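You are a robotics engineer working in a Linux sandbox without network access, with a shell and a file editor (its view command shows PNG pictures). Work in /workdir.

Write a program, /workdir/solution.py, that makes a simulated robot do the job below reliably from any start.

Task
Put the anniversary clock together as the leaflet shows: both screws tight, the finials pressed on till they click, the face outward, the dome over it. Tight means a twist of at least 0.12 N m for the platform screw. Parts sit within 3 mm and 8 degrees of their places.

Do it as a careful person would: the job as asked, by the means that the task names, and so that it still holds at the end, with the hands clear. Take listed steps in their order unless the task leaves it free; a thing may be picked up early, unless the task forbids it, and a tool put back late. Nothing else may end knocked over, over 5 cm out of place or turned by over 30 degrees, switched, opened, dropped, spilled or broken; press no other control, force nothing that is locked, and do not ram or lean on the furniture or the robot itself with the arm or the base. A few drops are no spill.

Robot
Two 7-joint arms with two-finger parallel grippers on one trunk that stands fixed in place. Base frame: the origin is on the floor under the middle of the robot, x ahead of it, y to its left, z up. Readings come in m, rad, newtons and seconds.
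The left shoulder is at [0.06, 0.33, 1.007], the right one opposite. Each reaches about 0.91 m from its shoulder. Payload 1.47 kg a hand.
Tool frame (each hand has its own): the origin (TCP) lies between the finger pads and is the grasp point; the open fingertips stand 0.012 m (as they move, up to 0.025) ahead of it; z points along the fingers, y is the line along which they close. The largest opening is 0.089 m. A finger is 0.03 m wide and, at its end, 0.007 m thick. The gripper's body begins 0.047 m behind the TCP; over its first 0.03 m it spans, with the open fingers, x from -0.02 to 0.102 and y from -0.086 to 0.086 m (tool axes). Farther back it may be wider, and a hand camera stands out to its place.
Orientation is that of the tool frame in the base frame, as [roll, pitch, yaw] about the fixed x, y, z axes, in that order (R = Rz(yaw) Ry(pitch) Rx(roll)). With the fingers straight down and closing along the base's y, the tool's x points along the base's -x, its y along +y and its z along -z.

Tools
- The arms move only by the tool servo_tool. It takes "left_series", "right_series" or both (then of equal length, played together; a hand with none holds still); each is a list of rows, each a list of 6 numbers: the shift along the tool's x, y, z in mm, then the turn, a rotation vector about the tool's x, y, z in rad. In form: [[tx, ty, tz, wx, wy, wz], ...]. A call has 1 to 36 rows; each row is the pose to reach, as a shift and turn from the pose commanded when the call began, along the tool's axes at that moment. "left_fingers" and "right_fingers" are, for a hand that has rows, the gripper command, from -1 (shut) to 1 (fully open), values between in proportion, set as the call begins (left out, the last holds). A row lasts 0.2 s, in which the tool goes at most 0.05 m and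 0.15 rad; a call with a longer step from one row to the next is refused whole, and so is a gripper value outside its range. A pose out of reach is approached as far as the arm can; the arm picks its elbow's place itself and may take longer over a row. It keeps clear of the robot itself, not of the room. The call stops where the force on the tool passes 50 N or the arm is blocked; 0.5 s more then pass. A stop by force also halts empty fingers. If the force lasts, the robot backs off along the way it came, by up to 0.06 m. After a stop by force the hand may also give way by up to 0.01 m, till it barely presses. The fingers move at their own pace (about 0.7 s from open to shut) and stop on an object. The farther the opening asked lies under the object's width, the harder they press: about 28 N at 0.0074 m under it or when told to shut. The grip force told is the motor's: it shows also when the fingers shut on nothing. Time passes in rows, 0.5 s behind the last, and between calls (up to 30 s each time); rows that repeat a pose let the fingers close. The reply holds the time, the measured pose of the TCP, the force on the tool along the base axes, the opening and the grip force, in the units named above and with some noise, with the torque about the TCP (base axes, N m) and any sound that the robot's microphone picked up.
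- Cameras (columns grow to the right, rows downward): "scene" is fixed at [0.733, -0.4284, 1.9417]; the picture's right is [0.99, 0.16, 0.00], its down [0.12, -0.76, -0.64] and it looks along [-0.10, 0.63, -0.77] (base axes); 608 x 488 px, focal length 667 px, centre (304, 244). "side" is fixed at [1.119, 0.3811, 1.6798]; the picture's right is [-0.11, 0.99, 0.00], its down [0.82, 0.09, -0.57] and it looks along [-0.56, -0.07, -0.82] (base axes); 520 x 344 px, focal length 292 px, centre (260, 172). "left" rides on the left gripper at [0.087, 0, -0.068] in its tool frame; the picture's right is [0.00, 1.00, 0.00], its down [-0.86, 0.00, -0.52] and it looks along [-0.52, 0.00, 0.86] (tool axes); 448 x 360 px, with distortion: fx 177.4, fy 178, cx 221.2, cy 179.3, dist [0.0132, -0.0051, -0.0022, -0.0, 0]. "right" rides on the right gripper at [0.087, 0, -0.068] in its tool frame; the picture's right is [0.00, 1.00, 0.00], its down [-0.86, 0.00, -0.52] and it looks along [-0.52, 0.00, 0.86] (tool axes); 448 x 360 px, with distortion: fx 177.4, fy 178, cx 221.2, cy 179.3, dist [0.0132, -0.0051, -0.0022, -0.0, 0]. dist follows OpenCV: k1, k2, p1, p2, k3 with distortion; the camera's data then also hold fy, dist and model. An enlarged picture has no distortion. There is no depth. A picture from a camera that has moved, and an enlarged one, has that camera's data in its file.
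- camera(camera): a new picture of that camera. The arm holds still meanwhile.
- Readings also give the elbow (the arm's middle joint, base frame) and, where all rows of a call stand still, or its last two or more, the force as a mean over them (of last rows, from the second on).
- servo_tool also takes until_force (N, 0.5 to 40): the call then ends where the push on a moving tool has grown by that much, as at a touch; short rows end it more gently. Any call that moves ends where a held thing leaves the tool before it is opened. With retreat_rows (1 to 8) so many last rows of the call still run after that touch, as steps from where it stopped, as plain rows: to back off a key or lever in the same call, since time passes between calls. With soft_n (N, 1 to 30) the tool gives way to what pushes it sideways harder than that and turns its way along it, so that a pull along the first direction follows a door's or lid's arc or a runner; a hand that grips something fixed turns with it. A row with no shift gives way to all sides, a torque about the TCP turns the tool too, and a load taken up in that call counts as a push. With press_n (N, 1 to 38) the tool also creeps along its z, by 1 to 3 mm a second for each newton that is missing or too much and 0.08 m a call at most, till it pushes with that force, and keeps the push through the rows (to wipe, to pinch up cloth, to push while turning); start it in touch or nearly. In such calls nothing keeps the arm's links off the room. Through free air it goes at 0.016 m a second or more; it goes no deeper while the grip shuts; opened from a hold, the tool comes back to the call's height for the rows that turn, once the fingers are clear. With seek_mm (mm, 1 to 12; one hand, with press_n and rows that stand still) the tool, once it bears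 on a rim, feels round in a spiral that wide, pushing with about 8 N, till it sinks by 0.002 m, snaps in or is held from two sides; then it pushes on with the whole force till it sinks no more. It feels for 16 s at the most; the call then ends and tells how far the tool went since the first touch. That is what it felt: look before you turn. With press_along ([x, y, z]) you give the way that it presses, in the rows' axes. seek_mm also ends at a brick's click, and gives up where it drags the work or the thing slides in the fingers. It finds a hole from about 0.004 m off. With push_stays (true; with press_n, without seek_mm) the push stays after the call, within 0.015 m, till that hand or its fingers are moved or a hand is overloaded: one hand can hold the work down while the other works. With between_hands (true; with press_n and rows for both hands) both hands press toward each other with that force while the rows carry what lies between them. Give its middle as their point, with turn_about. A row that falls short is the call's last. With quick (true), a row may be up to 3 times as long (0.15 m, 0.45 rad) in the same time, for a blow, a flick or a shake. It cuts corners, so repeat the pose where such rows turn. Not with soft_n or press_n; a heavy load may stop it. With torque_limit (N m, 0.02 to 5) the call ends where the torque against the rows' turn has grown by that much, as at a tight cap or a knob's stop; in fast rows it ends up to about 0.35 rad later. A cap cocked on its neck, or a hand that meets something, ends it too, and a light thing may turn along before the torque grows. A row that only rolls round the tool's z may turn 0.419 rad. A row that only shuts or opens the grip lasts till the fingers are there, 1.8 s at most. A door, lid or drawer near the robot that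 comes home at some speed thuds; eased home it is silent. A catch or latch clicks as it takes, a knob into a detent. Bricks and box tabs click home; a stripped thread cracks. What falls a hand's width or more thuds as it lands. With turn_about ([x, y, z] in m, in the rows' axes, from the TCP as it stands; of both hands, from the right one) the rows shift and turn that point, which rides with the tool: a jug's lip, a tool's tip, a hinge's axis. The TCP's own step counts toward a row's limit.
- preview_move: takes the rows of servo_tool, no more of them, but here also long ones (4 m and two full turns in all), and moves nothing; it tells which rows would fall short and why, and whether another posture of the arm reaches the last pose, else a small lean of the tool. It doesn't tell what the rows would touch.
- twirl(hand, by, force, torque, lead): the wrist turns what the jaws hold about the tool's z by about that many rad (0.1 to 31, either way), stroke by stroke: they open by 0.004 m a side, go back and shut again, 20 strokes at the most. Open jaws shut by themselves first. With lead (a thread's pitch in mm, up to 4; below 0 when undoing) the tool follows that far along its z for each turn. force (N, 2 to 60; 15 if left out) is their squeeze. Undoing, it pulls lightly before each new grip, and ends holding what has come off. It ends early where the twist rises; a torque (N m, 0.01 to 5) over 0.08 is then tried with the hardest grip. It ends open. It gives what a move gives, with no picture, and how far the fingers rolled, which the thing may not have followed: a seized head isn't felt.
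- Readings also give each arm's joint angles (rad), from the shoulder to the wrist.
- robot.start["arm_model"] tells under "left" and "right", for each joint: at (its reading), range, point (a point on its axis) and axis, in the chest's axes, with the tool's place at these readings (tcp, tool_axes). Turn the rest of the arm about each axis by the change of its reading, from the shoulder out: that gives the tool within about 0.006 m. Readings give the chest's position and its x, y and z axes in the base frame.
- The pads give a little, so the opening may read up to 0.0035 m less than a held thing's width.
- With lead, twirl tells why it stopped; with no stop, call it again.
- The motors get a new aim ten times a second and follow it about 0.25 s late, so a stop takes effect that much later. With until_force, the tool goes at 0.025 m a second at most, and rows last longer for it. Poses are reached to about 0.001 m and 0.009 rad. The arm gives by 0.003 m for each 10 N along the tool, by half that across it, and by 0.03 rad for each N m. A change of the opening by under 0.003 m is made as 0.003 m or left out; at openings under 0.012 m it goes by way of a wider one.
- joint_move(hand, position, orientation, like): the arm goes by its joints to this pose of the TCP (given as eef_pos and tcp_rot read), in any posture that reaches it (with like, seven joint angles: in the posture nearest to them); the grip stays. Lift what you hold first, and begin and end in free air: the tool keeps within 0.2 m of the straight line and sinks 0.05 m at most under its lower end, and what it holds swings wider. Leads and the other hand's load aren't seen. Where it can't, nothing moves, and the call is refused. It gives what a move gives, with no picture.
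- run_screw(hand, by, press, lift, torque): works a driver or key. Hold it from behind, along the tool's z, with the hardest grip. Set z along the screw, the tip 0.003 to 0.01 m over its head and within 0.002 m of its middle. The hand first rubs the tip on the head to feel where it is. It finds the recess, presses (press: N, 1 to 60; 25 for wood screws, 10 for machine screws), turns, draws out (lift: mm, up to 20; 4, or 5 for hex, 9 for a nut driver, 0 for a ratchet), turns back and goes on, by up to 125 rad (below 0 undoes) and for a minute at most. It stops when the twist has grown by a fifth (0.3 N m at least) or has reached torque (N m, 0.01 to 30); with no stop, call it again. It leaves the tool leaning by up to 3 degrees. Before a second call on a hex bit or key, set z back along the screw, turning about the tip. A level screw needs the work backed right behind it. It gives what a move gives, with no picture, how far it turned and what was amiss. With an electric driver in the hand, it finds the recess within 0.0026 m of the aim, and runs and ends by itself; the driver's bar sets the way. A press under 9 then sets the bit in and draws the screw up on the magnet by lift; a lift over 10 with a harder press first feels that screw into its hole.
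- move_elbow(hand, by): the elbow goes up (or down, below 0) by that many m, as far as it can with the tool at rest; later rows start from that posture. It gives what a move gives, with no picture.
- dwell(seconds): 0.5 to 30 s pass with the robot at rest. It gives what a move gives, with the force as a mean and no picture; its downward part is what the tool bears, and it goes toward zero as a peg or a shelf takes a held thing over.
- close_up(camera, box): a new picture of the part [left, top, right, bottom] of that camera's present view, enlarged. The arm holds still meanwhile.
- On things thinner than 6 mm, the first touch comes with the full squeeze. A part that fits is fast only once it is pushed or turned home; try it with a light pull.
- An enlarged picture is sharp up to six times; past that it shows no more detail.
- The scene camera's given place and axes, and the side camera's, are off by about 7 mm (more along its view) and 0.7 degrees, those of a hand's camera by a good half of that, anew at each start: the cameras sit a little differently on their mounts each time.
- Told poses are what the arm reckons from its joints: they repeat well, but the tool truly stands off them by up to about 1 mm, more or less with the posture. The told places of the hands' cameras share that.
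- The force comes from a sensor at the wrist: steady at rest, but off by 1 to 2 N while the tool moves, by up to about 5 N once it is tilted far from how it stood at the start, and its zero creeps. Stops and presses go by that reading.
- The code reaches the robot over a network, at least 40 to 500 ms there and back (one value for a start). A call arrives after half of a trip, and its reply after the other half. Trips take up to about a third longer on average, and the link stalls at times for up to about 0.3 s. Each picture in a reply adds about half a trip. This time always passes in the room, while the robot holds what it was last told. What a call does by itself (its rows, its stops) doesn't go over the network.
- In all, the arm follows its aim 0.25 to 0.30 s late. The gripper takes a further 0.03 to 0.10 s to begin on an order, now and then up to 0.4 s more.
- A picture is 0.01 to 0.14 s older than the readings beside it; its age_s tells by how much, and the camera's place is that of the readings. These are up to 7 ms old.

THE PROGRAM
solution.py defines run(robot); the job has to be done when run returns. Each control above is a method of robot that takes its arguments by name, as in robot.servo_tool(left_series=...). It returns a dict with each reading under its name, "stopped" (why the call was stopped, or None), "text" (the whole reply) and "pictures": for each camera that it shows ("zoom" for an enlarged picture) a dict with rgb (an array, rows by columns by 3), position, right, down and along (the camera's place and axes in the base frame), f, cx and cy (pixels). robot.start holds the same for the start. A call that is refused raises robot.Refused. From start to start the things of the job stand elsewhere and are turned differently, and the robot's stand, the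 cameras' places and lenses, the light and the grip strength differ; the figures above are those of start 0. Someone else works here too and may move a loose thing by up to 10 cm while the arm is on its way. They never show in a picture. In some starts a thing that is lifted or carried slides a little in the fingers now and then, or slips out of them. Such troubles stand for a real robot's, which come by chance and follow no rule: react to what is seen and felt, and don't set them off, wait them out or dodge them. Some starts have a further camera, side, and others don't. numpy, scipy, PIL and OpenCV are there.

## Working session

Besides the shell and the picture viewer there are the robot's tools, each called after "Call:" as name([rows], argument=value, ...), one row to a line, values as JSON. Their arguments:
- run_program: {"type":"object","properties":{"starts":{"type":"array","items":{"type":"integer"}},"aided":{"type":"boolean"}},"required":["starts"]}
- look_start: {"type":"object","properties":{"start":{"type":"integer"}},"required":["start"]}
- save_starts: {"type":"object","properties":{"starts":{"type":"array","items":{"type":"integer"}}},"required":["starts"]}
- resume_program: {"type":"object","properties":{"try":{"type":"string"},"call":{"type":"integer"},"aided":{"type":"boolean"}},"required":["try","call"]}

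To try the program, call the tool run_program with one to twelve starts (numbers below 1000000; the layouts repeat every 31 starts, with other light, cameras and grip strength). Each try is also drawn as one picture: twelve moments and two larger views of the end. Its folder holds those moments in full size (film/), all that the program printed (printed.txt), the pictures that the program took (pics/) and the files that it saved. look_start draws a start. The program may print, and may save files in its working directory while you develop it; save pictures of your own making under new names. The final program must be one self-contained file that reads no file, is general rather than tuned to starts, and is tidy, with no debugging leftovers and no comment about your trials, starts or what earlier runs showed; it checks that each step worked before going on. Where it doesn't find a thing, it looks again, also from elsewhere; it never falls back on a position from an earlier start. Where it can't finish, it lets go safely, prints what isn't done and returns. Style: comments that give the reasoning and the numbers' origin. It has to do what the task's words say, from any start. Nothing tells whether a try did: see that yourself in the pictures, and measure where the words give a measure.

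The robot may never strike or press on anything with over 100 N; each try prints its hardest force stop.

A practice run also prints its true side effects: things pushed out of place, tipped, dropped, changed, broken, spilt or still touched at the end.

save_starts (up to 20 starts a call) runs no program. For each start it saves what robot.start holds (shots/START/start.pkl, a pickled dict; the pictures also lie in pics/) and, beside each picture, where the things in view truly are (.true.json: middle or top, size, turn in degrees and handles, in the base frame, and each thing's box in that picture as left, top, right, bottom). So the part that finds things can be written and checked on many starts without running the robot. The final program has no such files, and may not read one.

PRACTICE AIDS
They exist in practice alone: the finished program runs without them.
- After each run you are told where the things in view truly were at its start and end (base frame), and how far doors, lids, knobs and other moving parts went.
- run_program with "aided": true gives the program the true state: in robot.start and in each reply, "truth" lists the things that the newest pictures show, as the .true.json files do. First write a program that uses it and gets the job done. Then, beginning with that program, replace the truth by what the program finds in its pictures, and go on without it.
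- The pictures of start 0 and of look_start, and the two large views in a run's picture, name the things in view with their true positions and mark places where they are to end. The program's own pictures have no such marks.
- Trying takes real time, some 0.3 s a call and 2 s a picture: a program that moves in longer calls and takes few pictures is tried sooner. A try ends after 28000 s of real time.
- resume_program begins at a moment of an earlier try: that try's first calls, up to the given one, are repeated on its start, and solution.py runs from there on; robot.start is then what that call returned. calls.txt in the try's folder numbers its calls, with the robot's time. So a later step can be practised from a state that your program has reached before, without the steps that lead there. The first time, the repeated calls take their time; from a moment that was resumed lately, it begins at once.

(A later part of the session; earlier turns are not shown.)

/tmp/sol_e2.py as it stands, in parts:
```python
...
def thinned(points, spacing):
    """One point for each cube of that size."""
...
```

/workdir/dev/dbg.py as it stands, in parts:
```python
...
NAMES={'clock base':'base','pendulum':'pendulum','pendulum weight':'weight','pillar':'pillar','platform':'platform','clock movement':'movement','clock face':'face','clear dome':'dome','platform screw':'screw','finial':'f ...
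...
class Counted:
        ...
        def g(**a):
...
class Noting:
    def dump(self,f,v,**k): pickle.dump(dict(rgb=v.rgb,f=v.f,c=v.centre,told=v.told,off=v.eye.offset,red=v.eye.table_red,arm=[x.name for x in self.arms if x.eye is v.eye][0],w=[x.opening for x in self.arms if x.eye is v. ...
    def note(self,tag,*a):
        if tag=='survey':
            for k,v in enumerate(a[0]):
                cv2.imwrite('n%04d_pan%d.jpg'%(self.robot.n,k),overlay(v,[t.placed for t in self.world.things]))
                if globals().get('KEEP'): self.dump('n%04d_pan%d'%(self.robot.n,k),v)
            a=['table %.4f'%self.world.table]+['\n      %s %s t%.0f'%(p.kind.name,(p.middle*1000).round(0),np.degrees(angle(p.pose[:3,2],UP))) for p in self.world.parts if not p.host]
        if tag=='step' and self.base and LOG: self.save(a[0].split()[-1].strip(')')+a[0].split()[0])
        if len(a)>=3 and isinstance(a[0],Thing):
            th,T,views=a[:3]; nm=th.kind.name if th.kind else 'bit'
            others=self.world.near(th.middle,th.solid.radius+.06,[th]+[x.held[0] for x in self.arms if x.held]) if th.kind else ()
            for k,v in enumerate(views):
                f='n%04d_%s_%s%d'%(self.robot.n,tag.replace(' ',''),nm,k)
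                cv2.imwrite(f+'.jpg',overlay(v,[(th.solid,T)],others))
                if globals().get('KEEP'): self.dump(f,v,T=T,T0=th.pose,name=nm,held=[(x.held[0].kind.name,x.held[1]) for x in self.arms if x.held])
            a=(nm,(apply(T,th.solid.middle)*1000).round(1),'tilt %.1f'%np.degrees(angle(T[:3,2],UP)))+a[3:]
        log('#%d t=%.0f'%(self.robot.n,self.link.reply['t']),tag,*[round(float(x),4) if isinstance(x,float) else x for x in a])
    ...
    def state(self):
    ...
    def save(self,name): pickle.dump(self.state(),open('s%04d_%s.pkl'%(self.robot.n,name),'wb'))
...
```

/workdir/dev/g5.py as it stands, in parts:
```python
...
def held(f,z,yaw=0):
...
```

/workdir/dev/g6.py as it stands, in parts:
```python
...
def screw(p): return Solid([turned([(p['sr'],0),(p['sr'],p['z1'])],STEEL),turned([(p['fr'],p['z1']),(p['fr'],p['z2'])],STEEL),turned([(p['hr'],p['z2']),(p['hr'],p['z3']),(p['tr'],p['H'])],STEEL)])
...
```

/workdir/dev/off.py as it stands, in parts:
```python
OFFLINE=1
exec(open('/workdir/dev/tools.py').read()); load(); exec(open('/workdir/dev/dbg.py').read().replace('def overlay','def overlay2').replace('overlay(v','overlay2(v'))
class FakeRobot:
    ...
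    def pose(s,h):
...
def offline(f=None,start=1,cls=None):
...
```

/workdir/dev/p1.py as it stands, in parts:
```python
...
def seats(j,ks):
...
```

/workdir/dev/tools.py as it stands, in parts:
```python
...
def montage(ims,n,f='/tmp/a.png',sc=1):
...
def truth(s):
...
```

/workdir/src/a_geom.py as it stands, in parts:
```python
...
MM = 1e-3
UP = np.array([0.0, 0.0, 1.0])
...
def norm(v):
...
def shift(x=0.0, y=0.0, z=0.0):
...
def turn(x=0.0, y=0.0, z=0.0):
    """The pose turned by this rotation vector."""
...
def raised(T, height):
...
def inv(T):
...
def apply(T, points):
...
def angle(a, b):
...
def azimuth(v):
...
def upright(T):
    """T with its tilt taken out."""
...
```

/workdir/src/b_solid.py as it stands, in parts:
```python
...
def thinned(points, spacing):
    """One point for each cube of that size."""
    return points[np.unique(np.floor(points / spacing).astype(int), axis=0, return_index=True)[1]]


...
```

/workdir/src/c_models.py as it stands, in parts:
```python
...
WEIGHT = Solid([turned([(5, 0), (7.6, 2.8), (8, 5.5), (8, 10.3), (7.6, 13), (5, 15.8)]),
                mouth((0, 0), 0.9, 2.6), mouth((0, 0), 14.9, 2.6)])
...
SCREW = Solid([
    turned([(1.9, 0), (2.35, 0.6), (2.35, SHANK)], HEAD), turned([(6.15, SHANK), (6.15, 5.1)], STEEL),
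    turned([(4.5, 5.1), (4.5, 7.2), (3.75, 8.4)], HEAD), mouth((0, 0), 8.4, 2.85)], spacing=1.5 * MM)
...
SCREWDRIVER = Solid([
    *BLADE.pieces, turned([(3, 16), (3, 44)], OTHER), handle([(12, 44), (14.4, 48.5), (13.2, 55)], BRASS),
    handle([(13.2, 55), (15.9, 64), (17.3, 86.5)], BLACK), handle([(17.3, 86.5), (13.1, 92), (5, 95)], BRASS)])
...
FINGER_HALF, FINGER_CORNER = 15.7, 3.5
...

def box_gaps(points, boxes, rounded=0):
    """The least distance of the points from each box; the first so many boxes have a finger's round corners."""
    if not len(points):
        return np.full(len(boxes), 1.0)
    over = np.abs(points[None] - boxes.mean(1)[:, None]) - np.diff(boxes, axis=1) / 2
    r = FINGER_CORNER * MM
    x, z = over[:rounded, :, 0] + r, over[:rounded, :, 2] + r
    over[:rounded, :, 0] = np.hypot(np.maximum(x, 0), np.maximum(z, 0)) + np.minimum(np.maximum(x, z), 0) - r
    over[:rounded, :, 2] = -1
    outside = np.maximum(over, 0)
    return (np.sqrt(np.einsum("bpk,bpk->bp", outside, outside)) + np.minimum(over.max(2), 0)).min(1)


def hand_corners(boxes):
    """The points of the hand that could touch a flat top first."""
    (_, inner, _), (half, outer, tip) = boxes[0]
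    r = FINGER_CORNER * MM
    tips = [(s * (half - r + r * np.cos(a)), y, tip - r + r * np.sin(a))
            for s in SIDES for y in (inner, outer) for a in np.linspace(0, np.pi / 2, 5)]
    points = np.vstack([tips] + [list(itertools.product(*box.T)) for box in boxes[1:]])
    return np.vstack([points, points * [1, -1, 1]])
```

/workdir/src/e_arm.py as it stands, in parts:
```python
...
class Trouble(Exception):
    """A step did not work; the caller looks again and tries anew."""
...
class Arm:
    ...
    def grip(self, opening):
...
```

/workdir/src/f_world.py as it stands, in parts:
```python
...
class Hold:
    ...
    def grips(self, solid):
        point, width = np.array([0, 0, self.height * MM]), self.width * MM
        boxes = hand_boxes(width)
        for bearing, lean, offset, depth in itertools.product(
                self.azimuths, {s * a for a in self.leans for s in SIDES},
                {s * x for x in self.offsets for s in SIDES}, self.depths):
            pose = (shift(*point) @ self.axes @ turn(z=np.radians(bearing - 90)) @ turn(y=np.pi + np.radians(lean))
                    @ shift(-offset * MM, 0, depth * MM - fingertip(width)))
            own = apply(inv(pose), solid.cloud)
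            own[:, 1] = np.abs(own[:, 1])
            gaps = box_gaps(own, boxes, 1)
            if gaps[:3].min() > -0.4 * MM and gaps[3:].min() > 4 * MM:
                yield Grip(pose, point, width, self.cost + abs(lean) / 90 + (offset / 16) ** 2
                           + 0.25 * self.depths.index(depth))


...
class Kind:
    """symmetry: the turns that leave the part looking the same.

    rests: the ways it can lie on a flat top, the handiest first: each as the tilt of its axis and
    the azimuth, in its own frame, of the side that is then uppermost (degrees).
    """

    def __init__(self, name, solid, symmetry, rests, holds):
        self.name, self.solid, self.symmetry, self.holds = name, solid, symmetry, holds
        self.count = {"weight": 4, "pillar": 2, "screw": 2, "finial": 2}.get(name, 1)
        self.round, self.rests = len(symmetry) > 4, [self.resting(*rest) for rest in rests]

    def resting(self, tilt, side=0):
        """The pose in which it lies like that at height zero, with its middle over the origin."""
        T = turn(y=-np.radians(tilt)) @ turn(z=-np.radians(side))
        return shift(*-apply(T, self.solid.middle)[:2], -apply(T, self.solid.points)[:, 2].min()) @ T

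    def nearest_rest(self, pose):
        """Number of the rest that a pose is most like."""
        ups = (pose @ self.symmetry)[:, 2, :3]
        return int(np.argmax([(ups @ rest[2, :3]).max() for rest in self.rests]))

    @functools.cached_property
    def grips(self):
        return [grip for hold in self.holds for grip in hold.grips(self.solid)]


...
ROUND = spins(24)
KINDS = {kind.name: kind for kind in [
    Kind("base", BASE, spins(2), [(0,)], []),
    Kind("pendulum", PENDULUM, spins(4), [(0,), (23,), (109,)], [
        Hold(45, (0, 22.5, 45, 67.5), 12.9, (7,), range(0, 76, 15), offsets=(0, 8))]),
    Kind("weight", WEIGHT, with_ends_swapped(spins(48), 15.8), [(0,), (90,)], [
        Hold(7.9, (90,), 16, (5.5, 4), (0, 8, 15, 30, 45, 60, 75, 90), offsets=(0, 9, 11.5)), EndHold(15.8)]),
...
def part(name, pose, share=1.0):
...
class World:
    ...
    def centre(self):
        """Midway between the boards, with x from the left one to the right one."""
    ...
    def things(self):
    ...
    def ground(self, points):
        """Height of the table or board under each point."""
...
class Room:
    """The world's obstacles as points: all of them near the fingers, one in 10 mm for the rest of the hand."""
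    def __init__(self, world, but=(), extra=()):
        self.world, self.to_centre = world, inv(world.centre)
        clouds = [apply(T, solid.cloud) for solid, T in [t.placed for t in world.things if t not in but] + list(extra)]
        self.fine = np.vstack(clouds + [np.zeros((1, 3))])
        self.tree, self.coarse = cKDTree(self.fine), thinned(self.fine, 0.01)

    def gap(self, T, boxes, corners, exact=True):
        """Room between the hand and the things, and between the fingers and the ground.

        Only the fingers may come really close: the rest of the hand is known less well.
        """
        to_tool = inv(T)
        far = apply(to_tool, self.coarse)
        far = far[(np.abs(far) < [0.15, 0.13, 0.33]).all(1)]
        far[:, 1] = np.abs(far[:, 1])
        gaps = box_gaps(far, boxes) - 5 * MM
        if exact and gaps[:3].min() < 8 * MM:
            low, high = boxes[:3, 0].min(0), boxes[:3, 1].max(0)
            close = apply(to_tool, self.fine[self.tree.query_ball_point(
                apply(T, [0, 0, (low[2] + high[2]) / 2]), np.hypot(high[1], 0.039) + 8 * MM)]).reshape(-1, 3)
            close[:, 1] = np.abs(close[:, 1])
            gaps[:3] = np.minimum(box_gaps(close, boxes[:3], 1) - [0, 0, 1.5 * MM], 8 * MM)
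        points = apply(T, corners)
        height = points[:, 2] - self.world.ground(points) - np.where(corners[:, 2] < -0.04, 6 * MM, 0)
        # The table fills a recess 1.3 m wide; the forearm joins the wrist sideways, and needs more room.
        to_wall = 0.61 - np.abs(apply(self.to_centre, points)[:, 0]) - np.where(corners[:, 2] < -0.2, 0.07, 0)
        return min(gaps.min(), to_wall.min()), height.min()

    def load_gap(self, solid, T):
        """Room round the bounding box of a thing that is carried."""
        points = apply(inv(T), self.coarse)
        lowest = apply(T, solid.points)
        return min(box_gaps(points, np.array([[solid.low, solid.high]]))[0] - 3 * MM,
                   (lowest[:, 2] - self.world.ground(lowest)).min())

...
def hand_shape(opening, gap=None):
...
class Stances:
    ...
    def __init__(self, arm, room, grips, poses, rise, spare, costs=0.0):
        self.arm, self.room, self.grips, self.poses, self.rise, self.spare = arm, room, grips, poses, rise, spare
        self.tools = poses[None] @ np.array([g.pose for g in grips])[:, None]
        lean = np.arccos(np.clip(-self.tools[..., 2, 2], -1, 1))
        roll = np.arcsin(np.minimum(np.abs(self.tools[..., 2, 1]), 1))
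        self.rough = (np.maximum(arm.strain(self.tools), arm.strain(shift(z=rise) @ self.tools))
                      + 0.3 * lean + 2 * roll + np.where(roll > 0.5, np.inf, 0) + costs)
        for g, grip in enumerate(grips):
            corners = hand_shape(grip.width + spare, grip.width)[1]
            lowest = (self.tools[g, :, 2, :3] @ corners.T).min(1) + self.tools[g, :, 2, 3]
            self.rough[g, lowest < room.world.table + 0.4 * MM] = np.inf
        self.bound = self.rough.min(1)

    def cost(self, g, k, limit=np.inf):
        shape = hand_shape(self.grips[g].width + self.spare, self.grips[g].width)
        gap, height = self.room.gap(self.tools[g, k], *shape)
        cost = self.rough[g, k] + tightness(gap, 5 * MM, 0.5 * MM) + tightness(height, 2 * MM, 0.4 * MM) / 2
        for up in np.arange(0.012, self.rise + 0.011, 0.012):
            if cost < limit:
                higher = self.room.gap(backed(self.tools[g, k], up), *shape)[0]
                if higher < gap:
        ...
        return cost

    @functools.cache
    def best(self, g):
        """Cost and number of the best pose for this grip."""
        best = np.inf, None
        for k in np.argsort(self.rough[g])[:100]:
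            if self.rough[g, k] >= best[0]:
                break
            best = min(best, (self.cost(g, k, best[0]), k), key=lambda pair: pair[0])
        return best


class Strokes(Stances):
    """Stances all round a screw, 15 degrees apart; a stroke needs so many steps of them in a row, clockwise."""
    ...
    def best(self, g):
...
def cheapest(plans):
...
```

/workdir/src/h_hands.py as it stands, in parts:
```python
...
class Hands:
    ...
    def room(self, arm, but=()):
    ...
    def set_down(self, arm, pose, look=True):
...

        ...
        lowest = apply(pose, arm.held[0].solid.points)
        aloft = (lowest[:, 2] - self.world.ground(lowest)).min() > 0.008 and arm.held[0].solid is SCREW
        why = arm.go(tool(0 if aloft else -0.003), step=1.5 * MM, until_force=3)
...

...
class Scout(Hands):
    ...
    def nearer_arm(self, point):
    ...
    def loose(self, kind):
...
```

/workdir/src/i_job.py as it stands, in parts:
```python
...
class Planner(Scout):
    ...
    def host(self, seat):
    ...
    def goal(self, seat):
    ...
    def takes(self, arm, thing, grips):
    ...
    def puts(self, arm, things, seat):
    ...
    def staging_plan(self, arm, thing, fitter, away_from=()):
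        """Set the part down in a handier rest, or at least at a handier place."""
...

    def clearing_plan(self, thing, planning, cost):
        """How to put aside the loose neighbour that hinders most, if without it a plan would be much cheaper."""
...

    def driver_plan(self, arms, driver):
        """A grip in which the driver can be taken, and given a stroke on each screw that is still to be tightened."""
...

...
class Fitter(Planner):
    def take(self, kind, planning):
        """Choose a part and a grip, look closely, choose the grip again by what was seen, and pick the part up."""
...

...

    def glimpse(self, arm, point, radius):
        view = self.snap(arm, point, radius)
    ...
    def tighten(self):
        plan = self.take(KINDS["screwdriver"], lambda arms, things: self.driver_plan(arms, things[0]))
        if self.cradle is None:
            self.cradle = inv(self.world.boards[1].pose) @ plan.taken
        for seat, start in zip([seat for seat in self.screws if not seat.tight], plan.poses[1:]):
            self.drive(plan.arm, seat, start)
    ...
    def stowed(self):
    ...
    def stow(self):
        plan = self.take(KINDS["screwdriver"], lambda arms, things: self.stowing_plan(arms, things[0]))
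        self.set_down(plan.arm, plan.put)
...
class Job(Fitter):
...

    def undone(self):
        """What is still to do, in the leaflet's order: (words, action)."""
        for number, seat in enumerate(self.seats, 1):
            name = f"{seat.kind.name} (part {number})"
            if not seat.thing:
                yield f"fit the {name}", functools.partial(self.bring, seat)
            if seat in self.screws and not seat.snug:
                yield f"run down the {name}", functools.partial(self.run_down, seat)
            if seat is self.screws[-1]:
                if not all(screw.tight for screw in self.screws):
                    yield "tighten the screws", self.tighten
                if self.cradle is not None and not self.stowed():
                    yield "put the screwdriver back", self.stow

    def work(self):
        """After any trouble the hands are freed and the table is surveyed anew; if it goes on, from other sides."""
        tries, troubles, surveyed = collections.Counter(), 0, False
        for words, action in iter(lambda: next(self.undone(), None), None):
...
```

```bash
cd /workdir && python - <<'E'
def sub(f,a,b):
    s=open(f).read(); assert s.count(a)==1,(f,a,s.count(a)); open(f,'w').write(s.replace(a,b))
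def between(f,a,b,new):
    s=open(f).read(); i=s.index(a); k=s.index(b,i); open(f,'w').write(s[:i]+new+s[k:])
f='src/i_job.py'
between(f,'    def clearing_plan','    def driver_plan','''    def aside_plan(self, arms, thing, wanted):
        """Out of the way of the wanted part above all, and of the clock and the other loose parts."""
        others = [other for other in self.world.parts if not other.host and other is not thing]
        return cheapest(self.staging_plan(arm, thing, arm, [wanted] + others) for arm in arms)

    def hindrance(self, thing, planning, cost):
        """A loose neighbour that can be put aside, and without which a plan would be much cheaper."""
        parts = self.world.parts
        near = sorted((other for other in parts if not other.host and other not in (self.base, thing)),
                      key=lambda other: norm((other.middle - thing.middle)[:2]) - 1.8 * other.solid.radius)[:3]
        for gone in [[other] for other in near] + [near[k:] + near[:k] for k in range(len(near))]:
            self.world.parts = [other for other in parts if other not in gone]
            freed = planning(self.arms, [thing]).cost
            self.world.parts = parts
            self.note("without", [other.kind.name for other in gone], cost, freed)
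            if freed < cost - 3 and self.aside_plan(self.arms, gone[0], thing).arm:
                return gone[0]
        return None

''')
between(f,'    def take(self, kind','    def glimpse','''    HARD = 7    # a plan's cost from which it has several tight spots

    def take(self, things, planning, clearings=2):
        """Choose a part and a grip, look closely, choose the grip again by what was seen, and pick the part up."""
        if not things:
            raise Trouble("the part is nowhere to be seen")
        first = planning(self.arms, things)
        thing = first.thing or things[0]
        views = self.examine(first.arm or self.nearer_arm(thing.middle), thing)
        if thing.solid is SCREWDRIVER and self.cradle is None:
            self.cradle = inv(self.world.boards[1].pose) @ thing.pose
        plan = planning([first.arm], [thing]) if first.arm else first
        if plan.cost > first.cost + 1 or not plan.arm:
            plan = planning(self.arms, [thing])
        other = clearings and plan.cost > self.HARD and self.hindrance(thing, planning, plan.cost)
        if other:
            aside = self.take([other], lambda arms, _: self.aside_plan(arms, other, thing), 0)
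            self.set_down(aside.arm, aside.put)
            return self.take([thing], planning, clearings - 1)
        if not plan.arm:
            raise Trouble(f"no hand can take the {thing.kind.name} as it lies")
        self.pick(plan, views)
        return plan

    def bring(self, seats):
        """One carry: to one of these like seats, or to a place for a better grip."""
        plan = self.take(self.loose(seats[0].kind), lambda arms, things: self.plan(arms, things, seats))
        if plan.seat:
            self.insert(plan.arm, plan.seat)
            self.detours = 0
        else:
            self.set_down(plan.arm, plan.put)
            self.detours += 1

''')
sub(f,'''        plan = self.take(KINDS["screwdriver"], lambda arms, things: self.driver_plan(arms, things[0]))
        if self.cradle is None:
            self.cradle = inv(self.world.boards[1].pose) @ plan.taken
''','''        plan = self.take(self.loose(KINDS["screwdriver"]), lambda arms, things: self.driver_plan(arms, things[0]))
''')
sub(f,'''self.take(KINDS["screwdriver"], lambda arms, things: self.stowing_plan''','''self.take(self.loose(KINDS["screwdriver"]), lambda arms, things: self.stowing_plan''')
between(f,'    def undone(self)','    def work(self)','''    def undone(self):
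        """What is still to do, in the leaflet's order: (words, action)."""
        for name, like in itertools.groupby(self.seats, lambda seat: seat.kind.name):
            free = [seat for seat in like if not seat.thing]
            for number, seat in enumerate(self.screws if name == "screw" else [], 1):
                if seat.thing and not seat.snug:
                    yield f"run down screw {number}", functools.partial(self.run_down, seat)
            if free:
                yield f"fit the {name} ({len(free)} to go)", functools.partial(self.bring, free)
            if name == "screw" and not all(screw.tight for screw in self.screws):
                yield "tighten the screws", self.tighten
            if name == "screw" and self.cradle is not None and not self.stowed():
                yield "put the screwdriver back", self.stow
        if self.cradle is not None and not self.stowed():
            yield "leave the screwdriver in its cradle", self.stow

''')
sub(f,'''            if name == "screw" and self.cradle is not None and not self.stowed():
                yield "put the screwdriver back", self.stow
''','')
sub(f,'"leave the screwdriver in its cradle"','"put the screwdriver back"')
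sub('src/h_hands.py','''> 0.008 and arm.held[0].solid is SCREW''','''> 0.004 and arm.held[0].solid in (SCREW, WEIGHT)''')
sub('dev/dbg.py',"self.save(a[0].split()[-1].strip(')')+a[0].split()[0])","self.save(''.join(c for c in a[0].replace('fit the','').replace('to go','') if c.isalnum()))")
E
cat > dev/t8.py <<'E'
# offline planning over saved survey states
exec(open('/workdir/dev/off.py').read()); VERBOSE=0
tilt=lambda T:np.degrees(angle(T[:3,2],UP))
class P(Dev):
    def note(j,*a): pass
    def examine(j,arm,thing): return []
    def pick(j,plan,views): j.last=plan
    def set_down(j,arm,pose):
        p=j.last; th=p.thing
        if th.solid is SCREWDRIVER and pose is p.taken: return
        print(' %s %s%.1f(t%.0f>%.0f h%.0f %s)'%(th.kind.name[:4],arm.name[0],p.cost,tilt(th.pose),tilt(pose),1000*(apply(pose,th.solid.points)[:,2].min()-j.world.ground(pose[:3,3])),(pose[:2,3]*1000).round()),end='')
        th.pose=pose; m=th.middle
        if th.solid is SCREW and 55<tilt(pose)<85: th.pose=shift(m[0],m[1],j.world.ground(m))@turn(z=azimuth(-pose[:3,2]))@th.kind.rests[1]
        elif th.solid is WEIGHT: th.pose=raised(pose,j.world.ground(m)-apply(pose,th.solid.points)[:,2].min())
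    def insert(j,arm,seat):
        p=j.last
        if p.cost>3: print(' %s %s%.1f'%(seat.kind.name[:4],arm.name[0],p.cost),end='')
        p.thing.pose=p.put; p.thing.host=j.host(seat); seat.thing=p.thing
    def run_down(j,seat): seat.snug=True
    def drive(j,arm,seat,start):
        if seat is j.screws[0]: print(' drv %s%.1f'%(arm.name[0],j.last.cost),end='')
        seat.tight=True
def sim(j,skip=()):
    out=[]
    for words,act in iter(lambda:next(j.undone(),None),None):
        out.append(words)
        if out.count(words)>5: print(' LOOP',words,end=''); return
        try: act()
        except Trouble as t:
            print(' **%s: %s**'%(words,t),end='')
            if 'tighten' in words:
                for s in j.screws: s.tight=True
                continue
            if 'fit' not in words: return
            seat=act.args[0][0]; L=j.loose(seat.kind); th=L[0] if L else part(seat.kind.name,np.eye(4)); print((th.middle*1000).round(),'t%.0f'%tilt(th.pose),end='')
            th.pose=j.goal(seat); th.host=j.host(seat); seat.thing=th
def with_truth_rest(j,s):
    for p in j.world.parts:
        x=min([x for x in truth(s) if NAMES.get(x['name'])==p.kind.name],key=lambda x:norm(p.middle-x['centre']),default=None)
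        if not x or norm(p.middle-x['centre'])>.015: continue
        if p.kind.name=='screw' and x['tilt'] in(0,180): p.pose=shift(*x['centre'][:2],j.world.ground(x['centre']))@p.kind.rests[2*bool(x['tilt'])]
        elif x['tilt']==0: p.pose=upright(p.pose); p.pose=shift(*(np.array(x['centre'])-p.middle)*[0,0,1])@p.pose if p.kind.name in('face','platform') else p.pose
if __name__=='__main__':
  for s in map(int,sys.argv[1:]):
    j=offline('/workdir/dev/states/%d.pkl'%s,s,P); with_truth_rest(j,s); t0=time.time(); print(s,end=':'); sim(j); print('  %.0fs'%(time.time()-t0),flush=True)
E
export OMP_NUM_THREADS=1 OPENBLAS_NUM_THREADS=1; (timeout 570 python dev/t8.py 0 9 1 > /tmp/o1 2>&1 &  timeout 570 python dev/t8.py 6 2 13 > /tmp/o2 2>&1; wait); cat /tmp/o1 /tmp/o2
```

```text
0: plat l5.5 scre l9.4(t180>76 h20 [647. 317.]) scre l5.9(t46>0 h0 [622. 405.]) scre l3.5 **tighten the screws: no hand can take the screwdriver as it lies** fini l3.5  132s
6: scre l3.2 scre r4.2(t0>0 h0 [566. -41.]) drv l1.4 dome r0.9(t0>0 h0 [ 734. -449.]) fini r8.3(t91>90 h0 [601. -47.])  175s
```

```bash
cd /workdir && export OMP_NUM_THREADS=1 OPENBLAS_NUM_THREADS=1; cat > /tmp/d2.py <<'E'
exec(open('/workdir/dev/t8.py').read().split("if __name__")[0])
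import cProfile,pstats,signal
s=int(sys.argv[1])
j=offline('/workdir/dev/states/%d.pkl'%s,s,P); with_truth_rest(j,s)
print(len(Room(j.world).coarse),len(Room(j.world).fine),{k:len(v.grips) for k,v in KINDS.items()})
pr=cProfile.Profile()
def h(*a): raise KeyboardInterrupt
signal.signal(signal.SIGALRM,h); signal.alarm(100)
try: pr.runcall(sim,j)
except KeyboardInterrupt: pass
pstats.Stats(pr).sort_stats('cumtime').print_stats(22)
E
python /tmp/d2.py 9 | cut -c1-150
```

```text
6762 44485 {'base': 0, 'pendulum': 132, 'weight': 155, 'pillar': 30, 'platform': 92, 'screw': 78, 'movement': 128, 'finial': 215, 'face': 132, 'screwd
 weig l6.1(t89>90 h0 [588. -32.])         10092868 function calls (9964232 primitive calls) in 100.000 seconds

   Ordered by: cumulative time
   List reduced from 254 to 22 due to restriction <22>

   ncalls  tottime  percall  cumtime  percall filename:lineno(function)
        4    0.000    0.000  185.133   46.283 /workdir/src/i_job.py:193(bring)
       22    0.000    0.000  111.302    5.059 /workdir/src/f_world.py:363(cheapest)
        4    0.000    0.000   99.999   25.000 /workdir/src/i_job.py:171(take)
        7    0.000    0.000   99.999   14.286 /workdir/src/i_job.py:195(<lambda>)
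        7    0.001    0.000   99.999   14.286 /workdir/src/i_job.py:113(plan)
128656/23    0.064    0.000   96.569    4.199 {built-in method builtins.min}
     2534    0.113    0.000   95.309    0.038 /workdir/src/f_world.py:317(best)
      121    0.027    0.000   95.226    0.787 /workdir/src/f_world.py:347(best_plan)
    61259    0.402    0.000   94.989    0.002 /workdir/src/f_world.py:306(cost)
    67358   16.551    0.000   94.288    0.001 /workdir/src/f_world.py:182(gap)
       49    0.000    0.000   76.469    1.561 /workdir/src/i_job.py:119(<genexpr>)
   132969   19.168    0.000   60.191    0.000 /workdir/src/c_models.py:156(box_gaps)
  1079839   41.678    0.000   41.678    0.000 {method 'reduce' of 'numpy.ufunc' objects}
   198596    0.098    0.000   33.211    0.000 {method 'max' of 'numpy.ndarray' objects}
       88    0.000    0.000   18.592    0.211 /workdir/src/i_job.py:122(<genexpr>)
   202082    0.101    0.000    6.991    0.000 {method 'all' of 'numpy.ndarray' objects}
469489/469488    6.813    0.000    6.933    0.000 /workdir/src/a_geom.py:52(apply)
   132969    5.504    0.000    5.504    0.000 {built-in method numpy._core._multiarray_umath.c_einsum}
    67362    1.153    0.000    3.585    0.000 /workdir/src/f_world.py:152(ground)
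```

```bash
cd /workdir && export OMP_NUM_THREADS=1 OPENBLAS_NUM_THREADS=1; python - <<'E'
def sub(f,a,b):
    s=open(f).read(); assert s.count(a)==1,(f,a,s.count(a)); open(f,'w').write(s.replace(a,b))
def between(f,a,b,new):
    s=open(f).read(); i=s.index(a); k=s.index(b,i); open(f,'w').write(s[:i]+new+s[k:])
between('src/c_models.py','def box_gaps','def hand_corners','''def box_gaps(points, T, boxes, rounded=0):
    """The least distance of the points from each box and its mirror image in y; the boxes' frame has the pose T.

    The first so many boxes have a finger's round corners.
    """
    own = np.float32(T[:3, :3].T) @ np.float32(points.T) - np.float32(T[:3, 3] @ T[:3, :3])[:, None]
    own[1] = np.abs(own[1])
    low, high = np.float32(boxes.transpose(1, 2, 0)[..., None])
    own = own[:, ((own > low.min(1) - 0.025) & (own < high.max(1) + 0.025)).all(0)]
    over = np.maximum(low - own[:, None], own[:, None] - high)
    if rounded:
        r = FINGER_CORNER * MM
        x, z = over[0, :rounded] + r, over[2, :rounded] + r
        over[0, :rounded] = np.hypot(np.maximum(x, 0), np.maximum(z, 0)) + np.minimum(np.maximum(x, z), 0) - r
        over[2, :rounded] = -1
    return (np.sqrt((np.maximum(over, 0) ** 2).sum(0)) + np.minimum(over.max(0), 0)).min(1, initial=0.025)


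''')
f='src/f_world.py'
sub(f,'''            own = apply(inv(pose), solid.cloud)
            own[:, 1] = np.abs(own[:, 1])
            gaps = box_gaps(own, boxes, 1)
''','''            gaps = box_gaps(solid.cloud, pose, boxes, 1)
''')
sub(f,'''        to_tool = inv(T)
        far = apply(to_tool, self.coarse)
        far = far[(np.abs(far) < [0.15, 0.13, 0.33]).all(1)]
        far[:, 1] = np.abs(far[:, 1])
        gaps = box_gaps(far, boxes) - 5 * MM
''','''        gaps = box_gaps(self.coarse, T, boxes) - 5 * MM
''')
sub(f,'''            close = apply(to_tool, self.fine[self.tree.query_ball_point(
                apply(T, [0, 0, (low[2] + high[2]) / 2]), np.hypot(high[1], 0.039) + 8 * MM)]).reshape(-1, 3)
            close[:, 1] = np.abs(close[:, 1])
            gaps[:3] = np.minimum(box_gaps(close, boxes[:3], 1) - [0, 0, 1.5 * MM], 8 * MM)
''','''            close = self.tree.query_ball_point(apply(T, [0, 0, (low[2] + high[2]) / 2]), np.hypot(high[1], 0.039) + 8 * MM)
            gaps[:3] = np.minimum(box_gaps(self.fine[close], T, boxes[:3], 1) - [0, 0, 1.5 * MM], 8 * MM)
''')
sub(f,'''        points = apply(inv(T), self.coarse)
        lowest = apply(T, solid.points)
        return min(box_gaps(points, np.array([[solid.low, solid.high]]))[0] - 3 * MM,
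''','''        box, lowest = np.array([[solid.low, solid.high]]) - solid.middle, apply(T, solid.points)
        return min(box_gaps(self.coarse, T @ shift(*solid.middle), box)[0] - 3 * MM,
''')
sub(f,'''        self.tree, self.coarse = cKDTree(self.fine), thinned(self.fine, 0.01)
''','''        self.tree, self.coarse = cKDTree(self.fine), np.asfortranarray(thinned(self.fine, 0.01), np.float32)

    def pierced(self, tools, boxes):
        """A quick test of many poses at once: whether something lies right within the hand."""
        probes = boxes.mean(1)[:, None] + np.diff(boxes, axis=1) * np.outer([-0.5, 0, 0.5], [0, 0, 1])
        radii = np.repeat(np.diff(boxes, axis=1).min((1, 2)) / 2, 3)
        probes[..., 2] = np.clip(probes[..., 2], boxes[:, :1, 2] + radii[::3, None], boxes[:, 1:, 2] - radii[::3, None])
        probes = np.vstack([*probes, *probes * [1, -1, 1]])
        points = tools[:, None, :3, 3] + np.einsum("kij,pj->kpi", tools[:, :3, :3], probes)
        return (self.tree.query(points, distance_upper_bound=radii.max())[0] < np.tile(radii, 2)).any(1)
''')
sub(f,'''        best = np.inf, None
        for k in np.argsort(self.rough[g])[:100]:
            if self.rough[g, k] >= best[0]:
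''','''        best, order = (np.inf, None), np.argsort(self.rough[g])[:min(100, np.isfinite(self.rough[g]).sum())]
        for k in order[~self.room.pierced(self.tools[g, order], self.shape(g)[0])]:
            if self.rough[g, k] >= best[0]:
''')
sub(f,'''    def cost(self, g, k, limit=np.inf):
        shape = hand_shape(self.grips[g].width + self.spare, self.grips[g].width)
''','''    def shape(self, g):
        return hand_shape(self.grips[g].width + self.spare, self.grips[g].width)

    def cost(self, g, k, limit=np.inf):
        shape = self.shape(g)
''')
sub(f,'''        for g, grip in enumerate(grips):
            corners = hand_shape(grip.width + spare, grip.width)[1]
            lowest = (self.tools[g, :, 2, :3] @ corners.T).min(1) + self.tools[g, :, 2, 3]
''','''        for g in range(len(grips)):
            lowest = (self.shape(g)[1] @ self.tools[g, :, 2, :3].T).min(0) + self.tools[g, :, 2, 3]
''')
E
grep -n "box_gaps" src/*.py | wc -l; python /tmp/d2.py 9 | cut -c1-150
```

```text
5
6762 44485 {'base': 0, 'pendulum': 132, 'weight': 155, 'pillar': 30, 'platform': 92, 'screw': 78, 'movement': 128, 'finial': 215, 'face': 132, 'screwd
 weig l6.1(t89>90 h0 [588. -32.]) plat l6.1 scre r9.2(t180>76 h20 [565. -45.]) scre r5.9(t46>0 h0 [567. -41.]) drv l2.2 fini r6.4(t91>90 h0 [581. -39.

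   Ordered by: cumulative time
   List reduced from 293 to 22 due to restriction <22>

   ncalls  tottime  percall  cumtime  percall filename:lineno(function)
        1    0.000    0.000   98.367   98.367 <string>:23(sim)
    23/21    0.000    0.000   98.362    4.684 /workdir/src/i_job.py:171(take)
       20    0.000    0.000   97.648    4.882 /workdir/src/i_job.py:193(bring)
       49    0.001    0.000   96.677    1.973 /workdir/src/i_job.py:195(<lambda>)
       49    0.003    0.000   96.677    1.973 /workdir/src/i_job.py:113(plan)
      141    0.001    0.000   86.856    0.616 /workdir/src/f_world.py:365(cheapest)
118163/148    0.074    0.000   86.855    0.587 {built-in method builtins.min}
      441    0.065    0.000   68.742    0.156 /workdir/src/f_world.py:349(best_plan)
     5593    0.189    0.000   68.457    0.012 /workdir/src/f_world.py:319(best)
      219    0.001    0.000   47.798    0.218 /workdir/src/i_job.py:119(<genexpr>)
    48484    0.726    0.000   43.476    0.001 /workdir/src/f_world.py:308(cost)
    64251    6.856    0.000   42.232    0.001 /workdir/src/f_world.py:189(gap)
   117495   12.635    0.000   30.201    0.000 /workdir/src/c_models.py:156(box_gaps)
     5593   22.591    0.004   24.804    0.004 /workdir/src/f_world.py:180(pierced)
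  1341997   22.434    0.000   22.434    0.000 {method 'reduce' of 'numpy.ufunc' objects}
      287    0.001    0.000   19.449    0.068 /workdir/src/i_job.py:122(<genexpr>)
       45    0.576    0.013   18.877    0.419 /workdir/src/i_job.py:96(staging_plan)
       63    0.012    0.000   17.923    0.284 /workdir/src/i_job.py:124(<genexpr>)
      422    3.046    0.007   14.414    0.034 /workdir/src/f_world.py:174(__init__)
      377    0.007    0.000   12.956    0.034 /workdir/src/h_hands.py:12(room)
   294084    0.127    0.000   12.196    0.000 {method 'max' of 'numpy.ndarray' objects}
```

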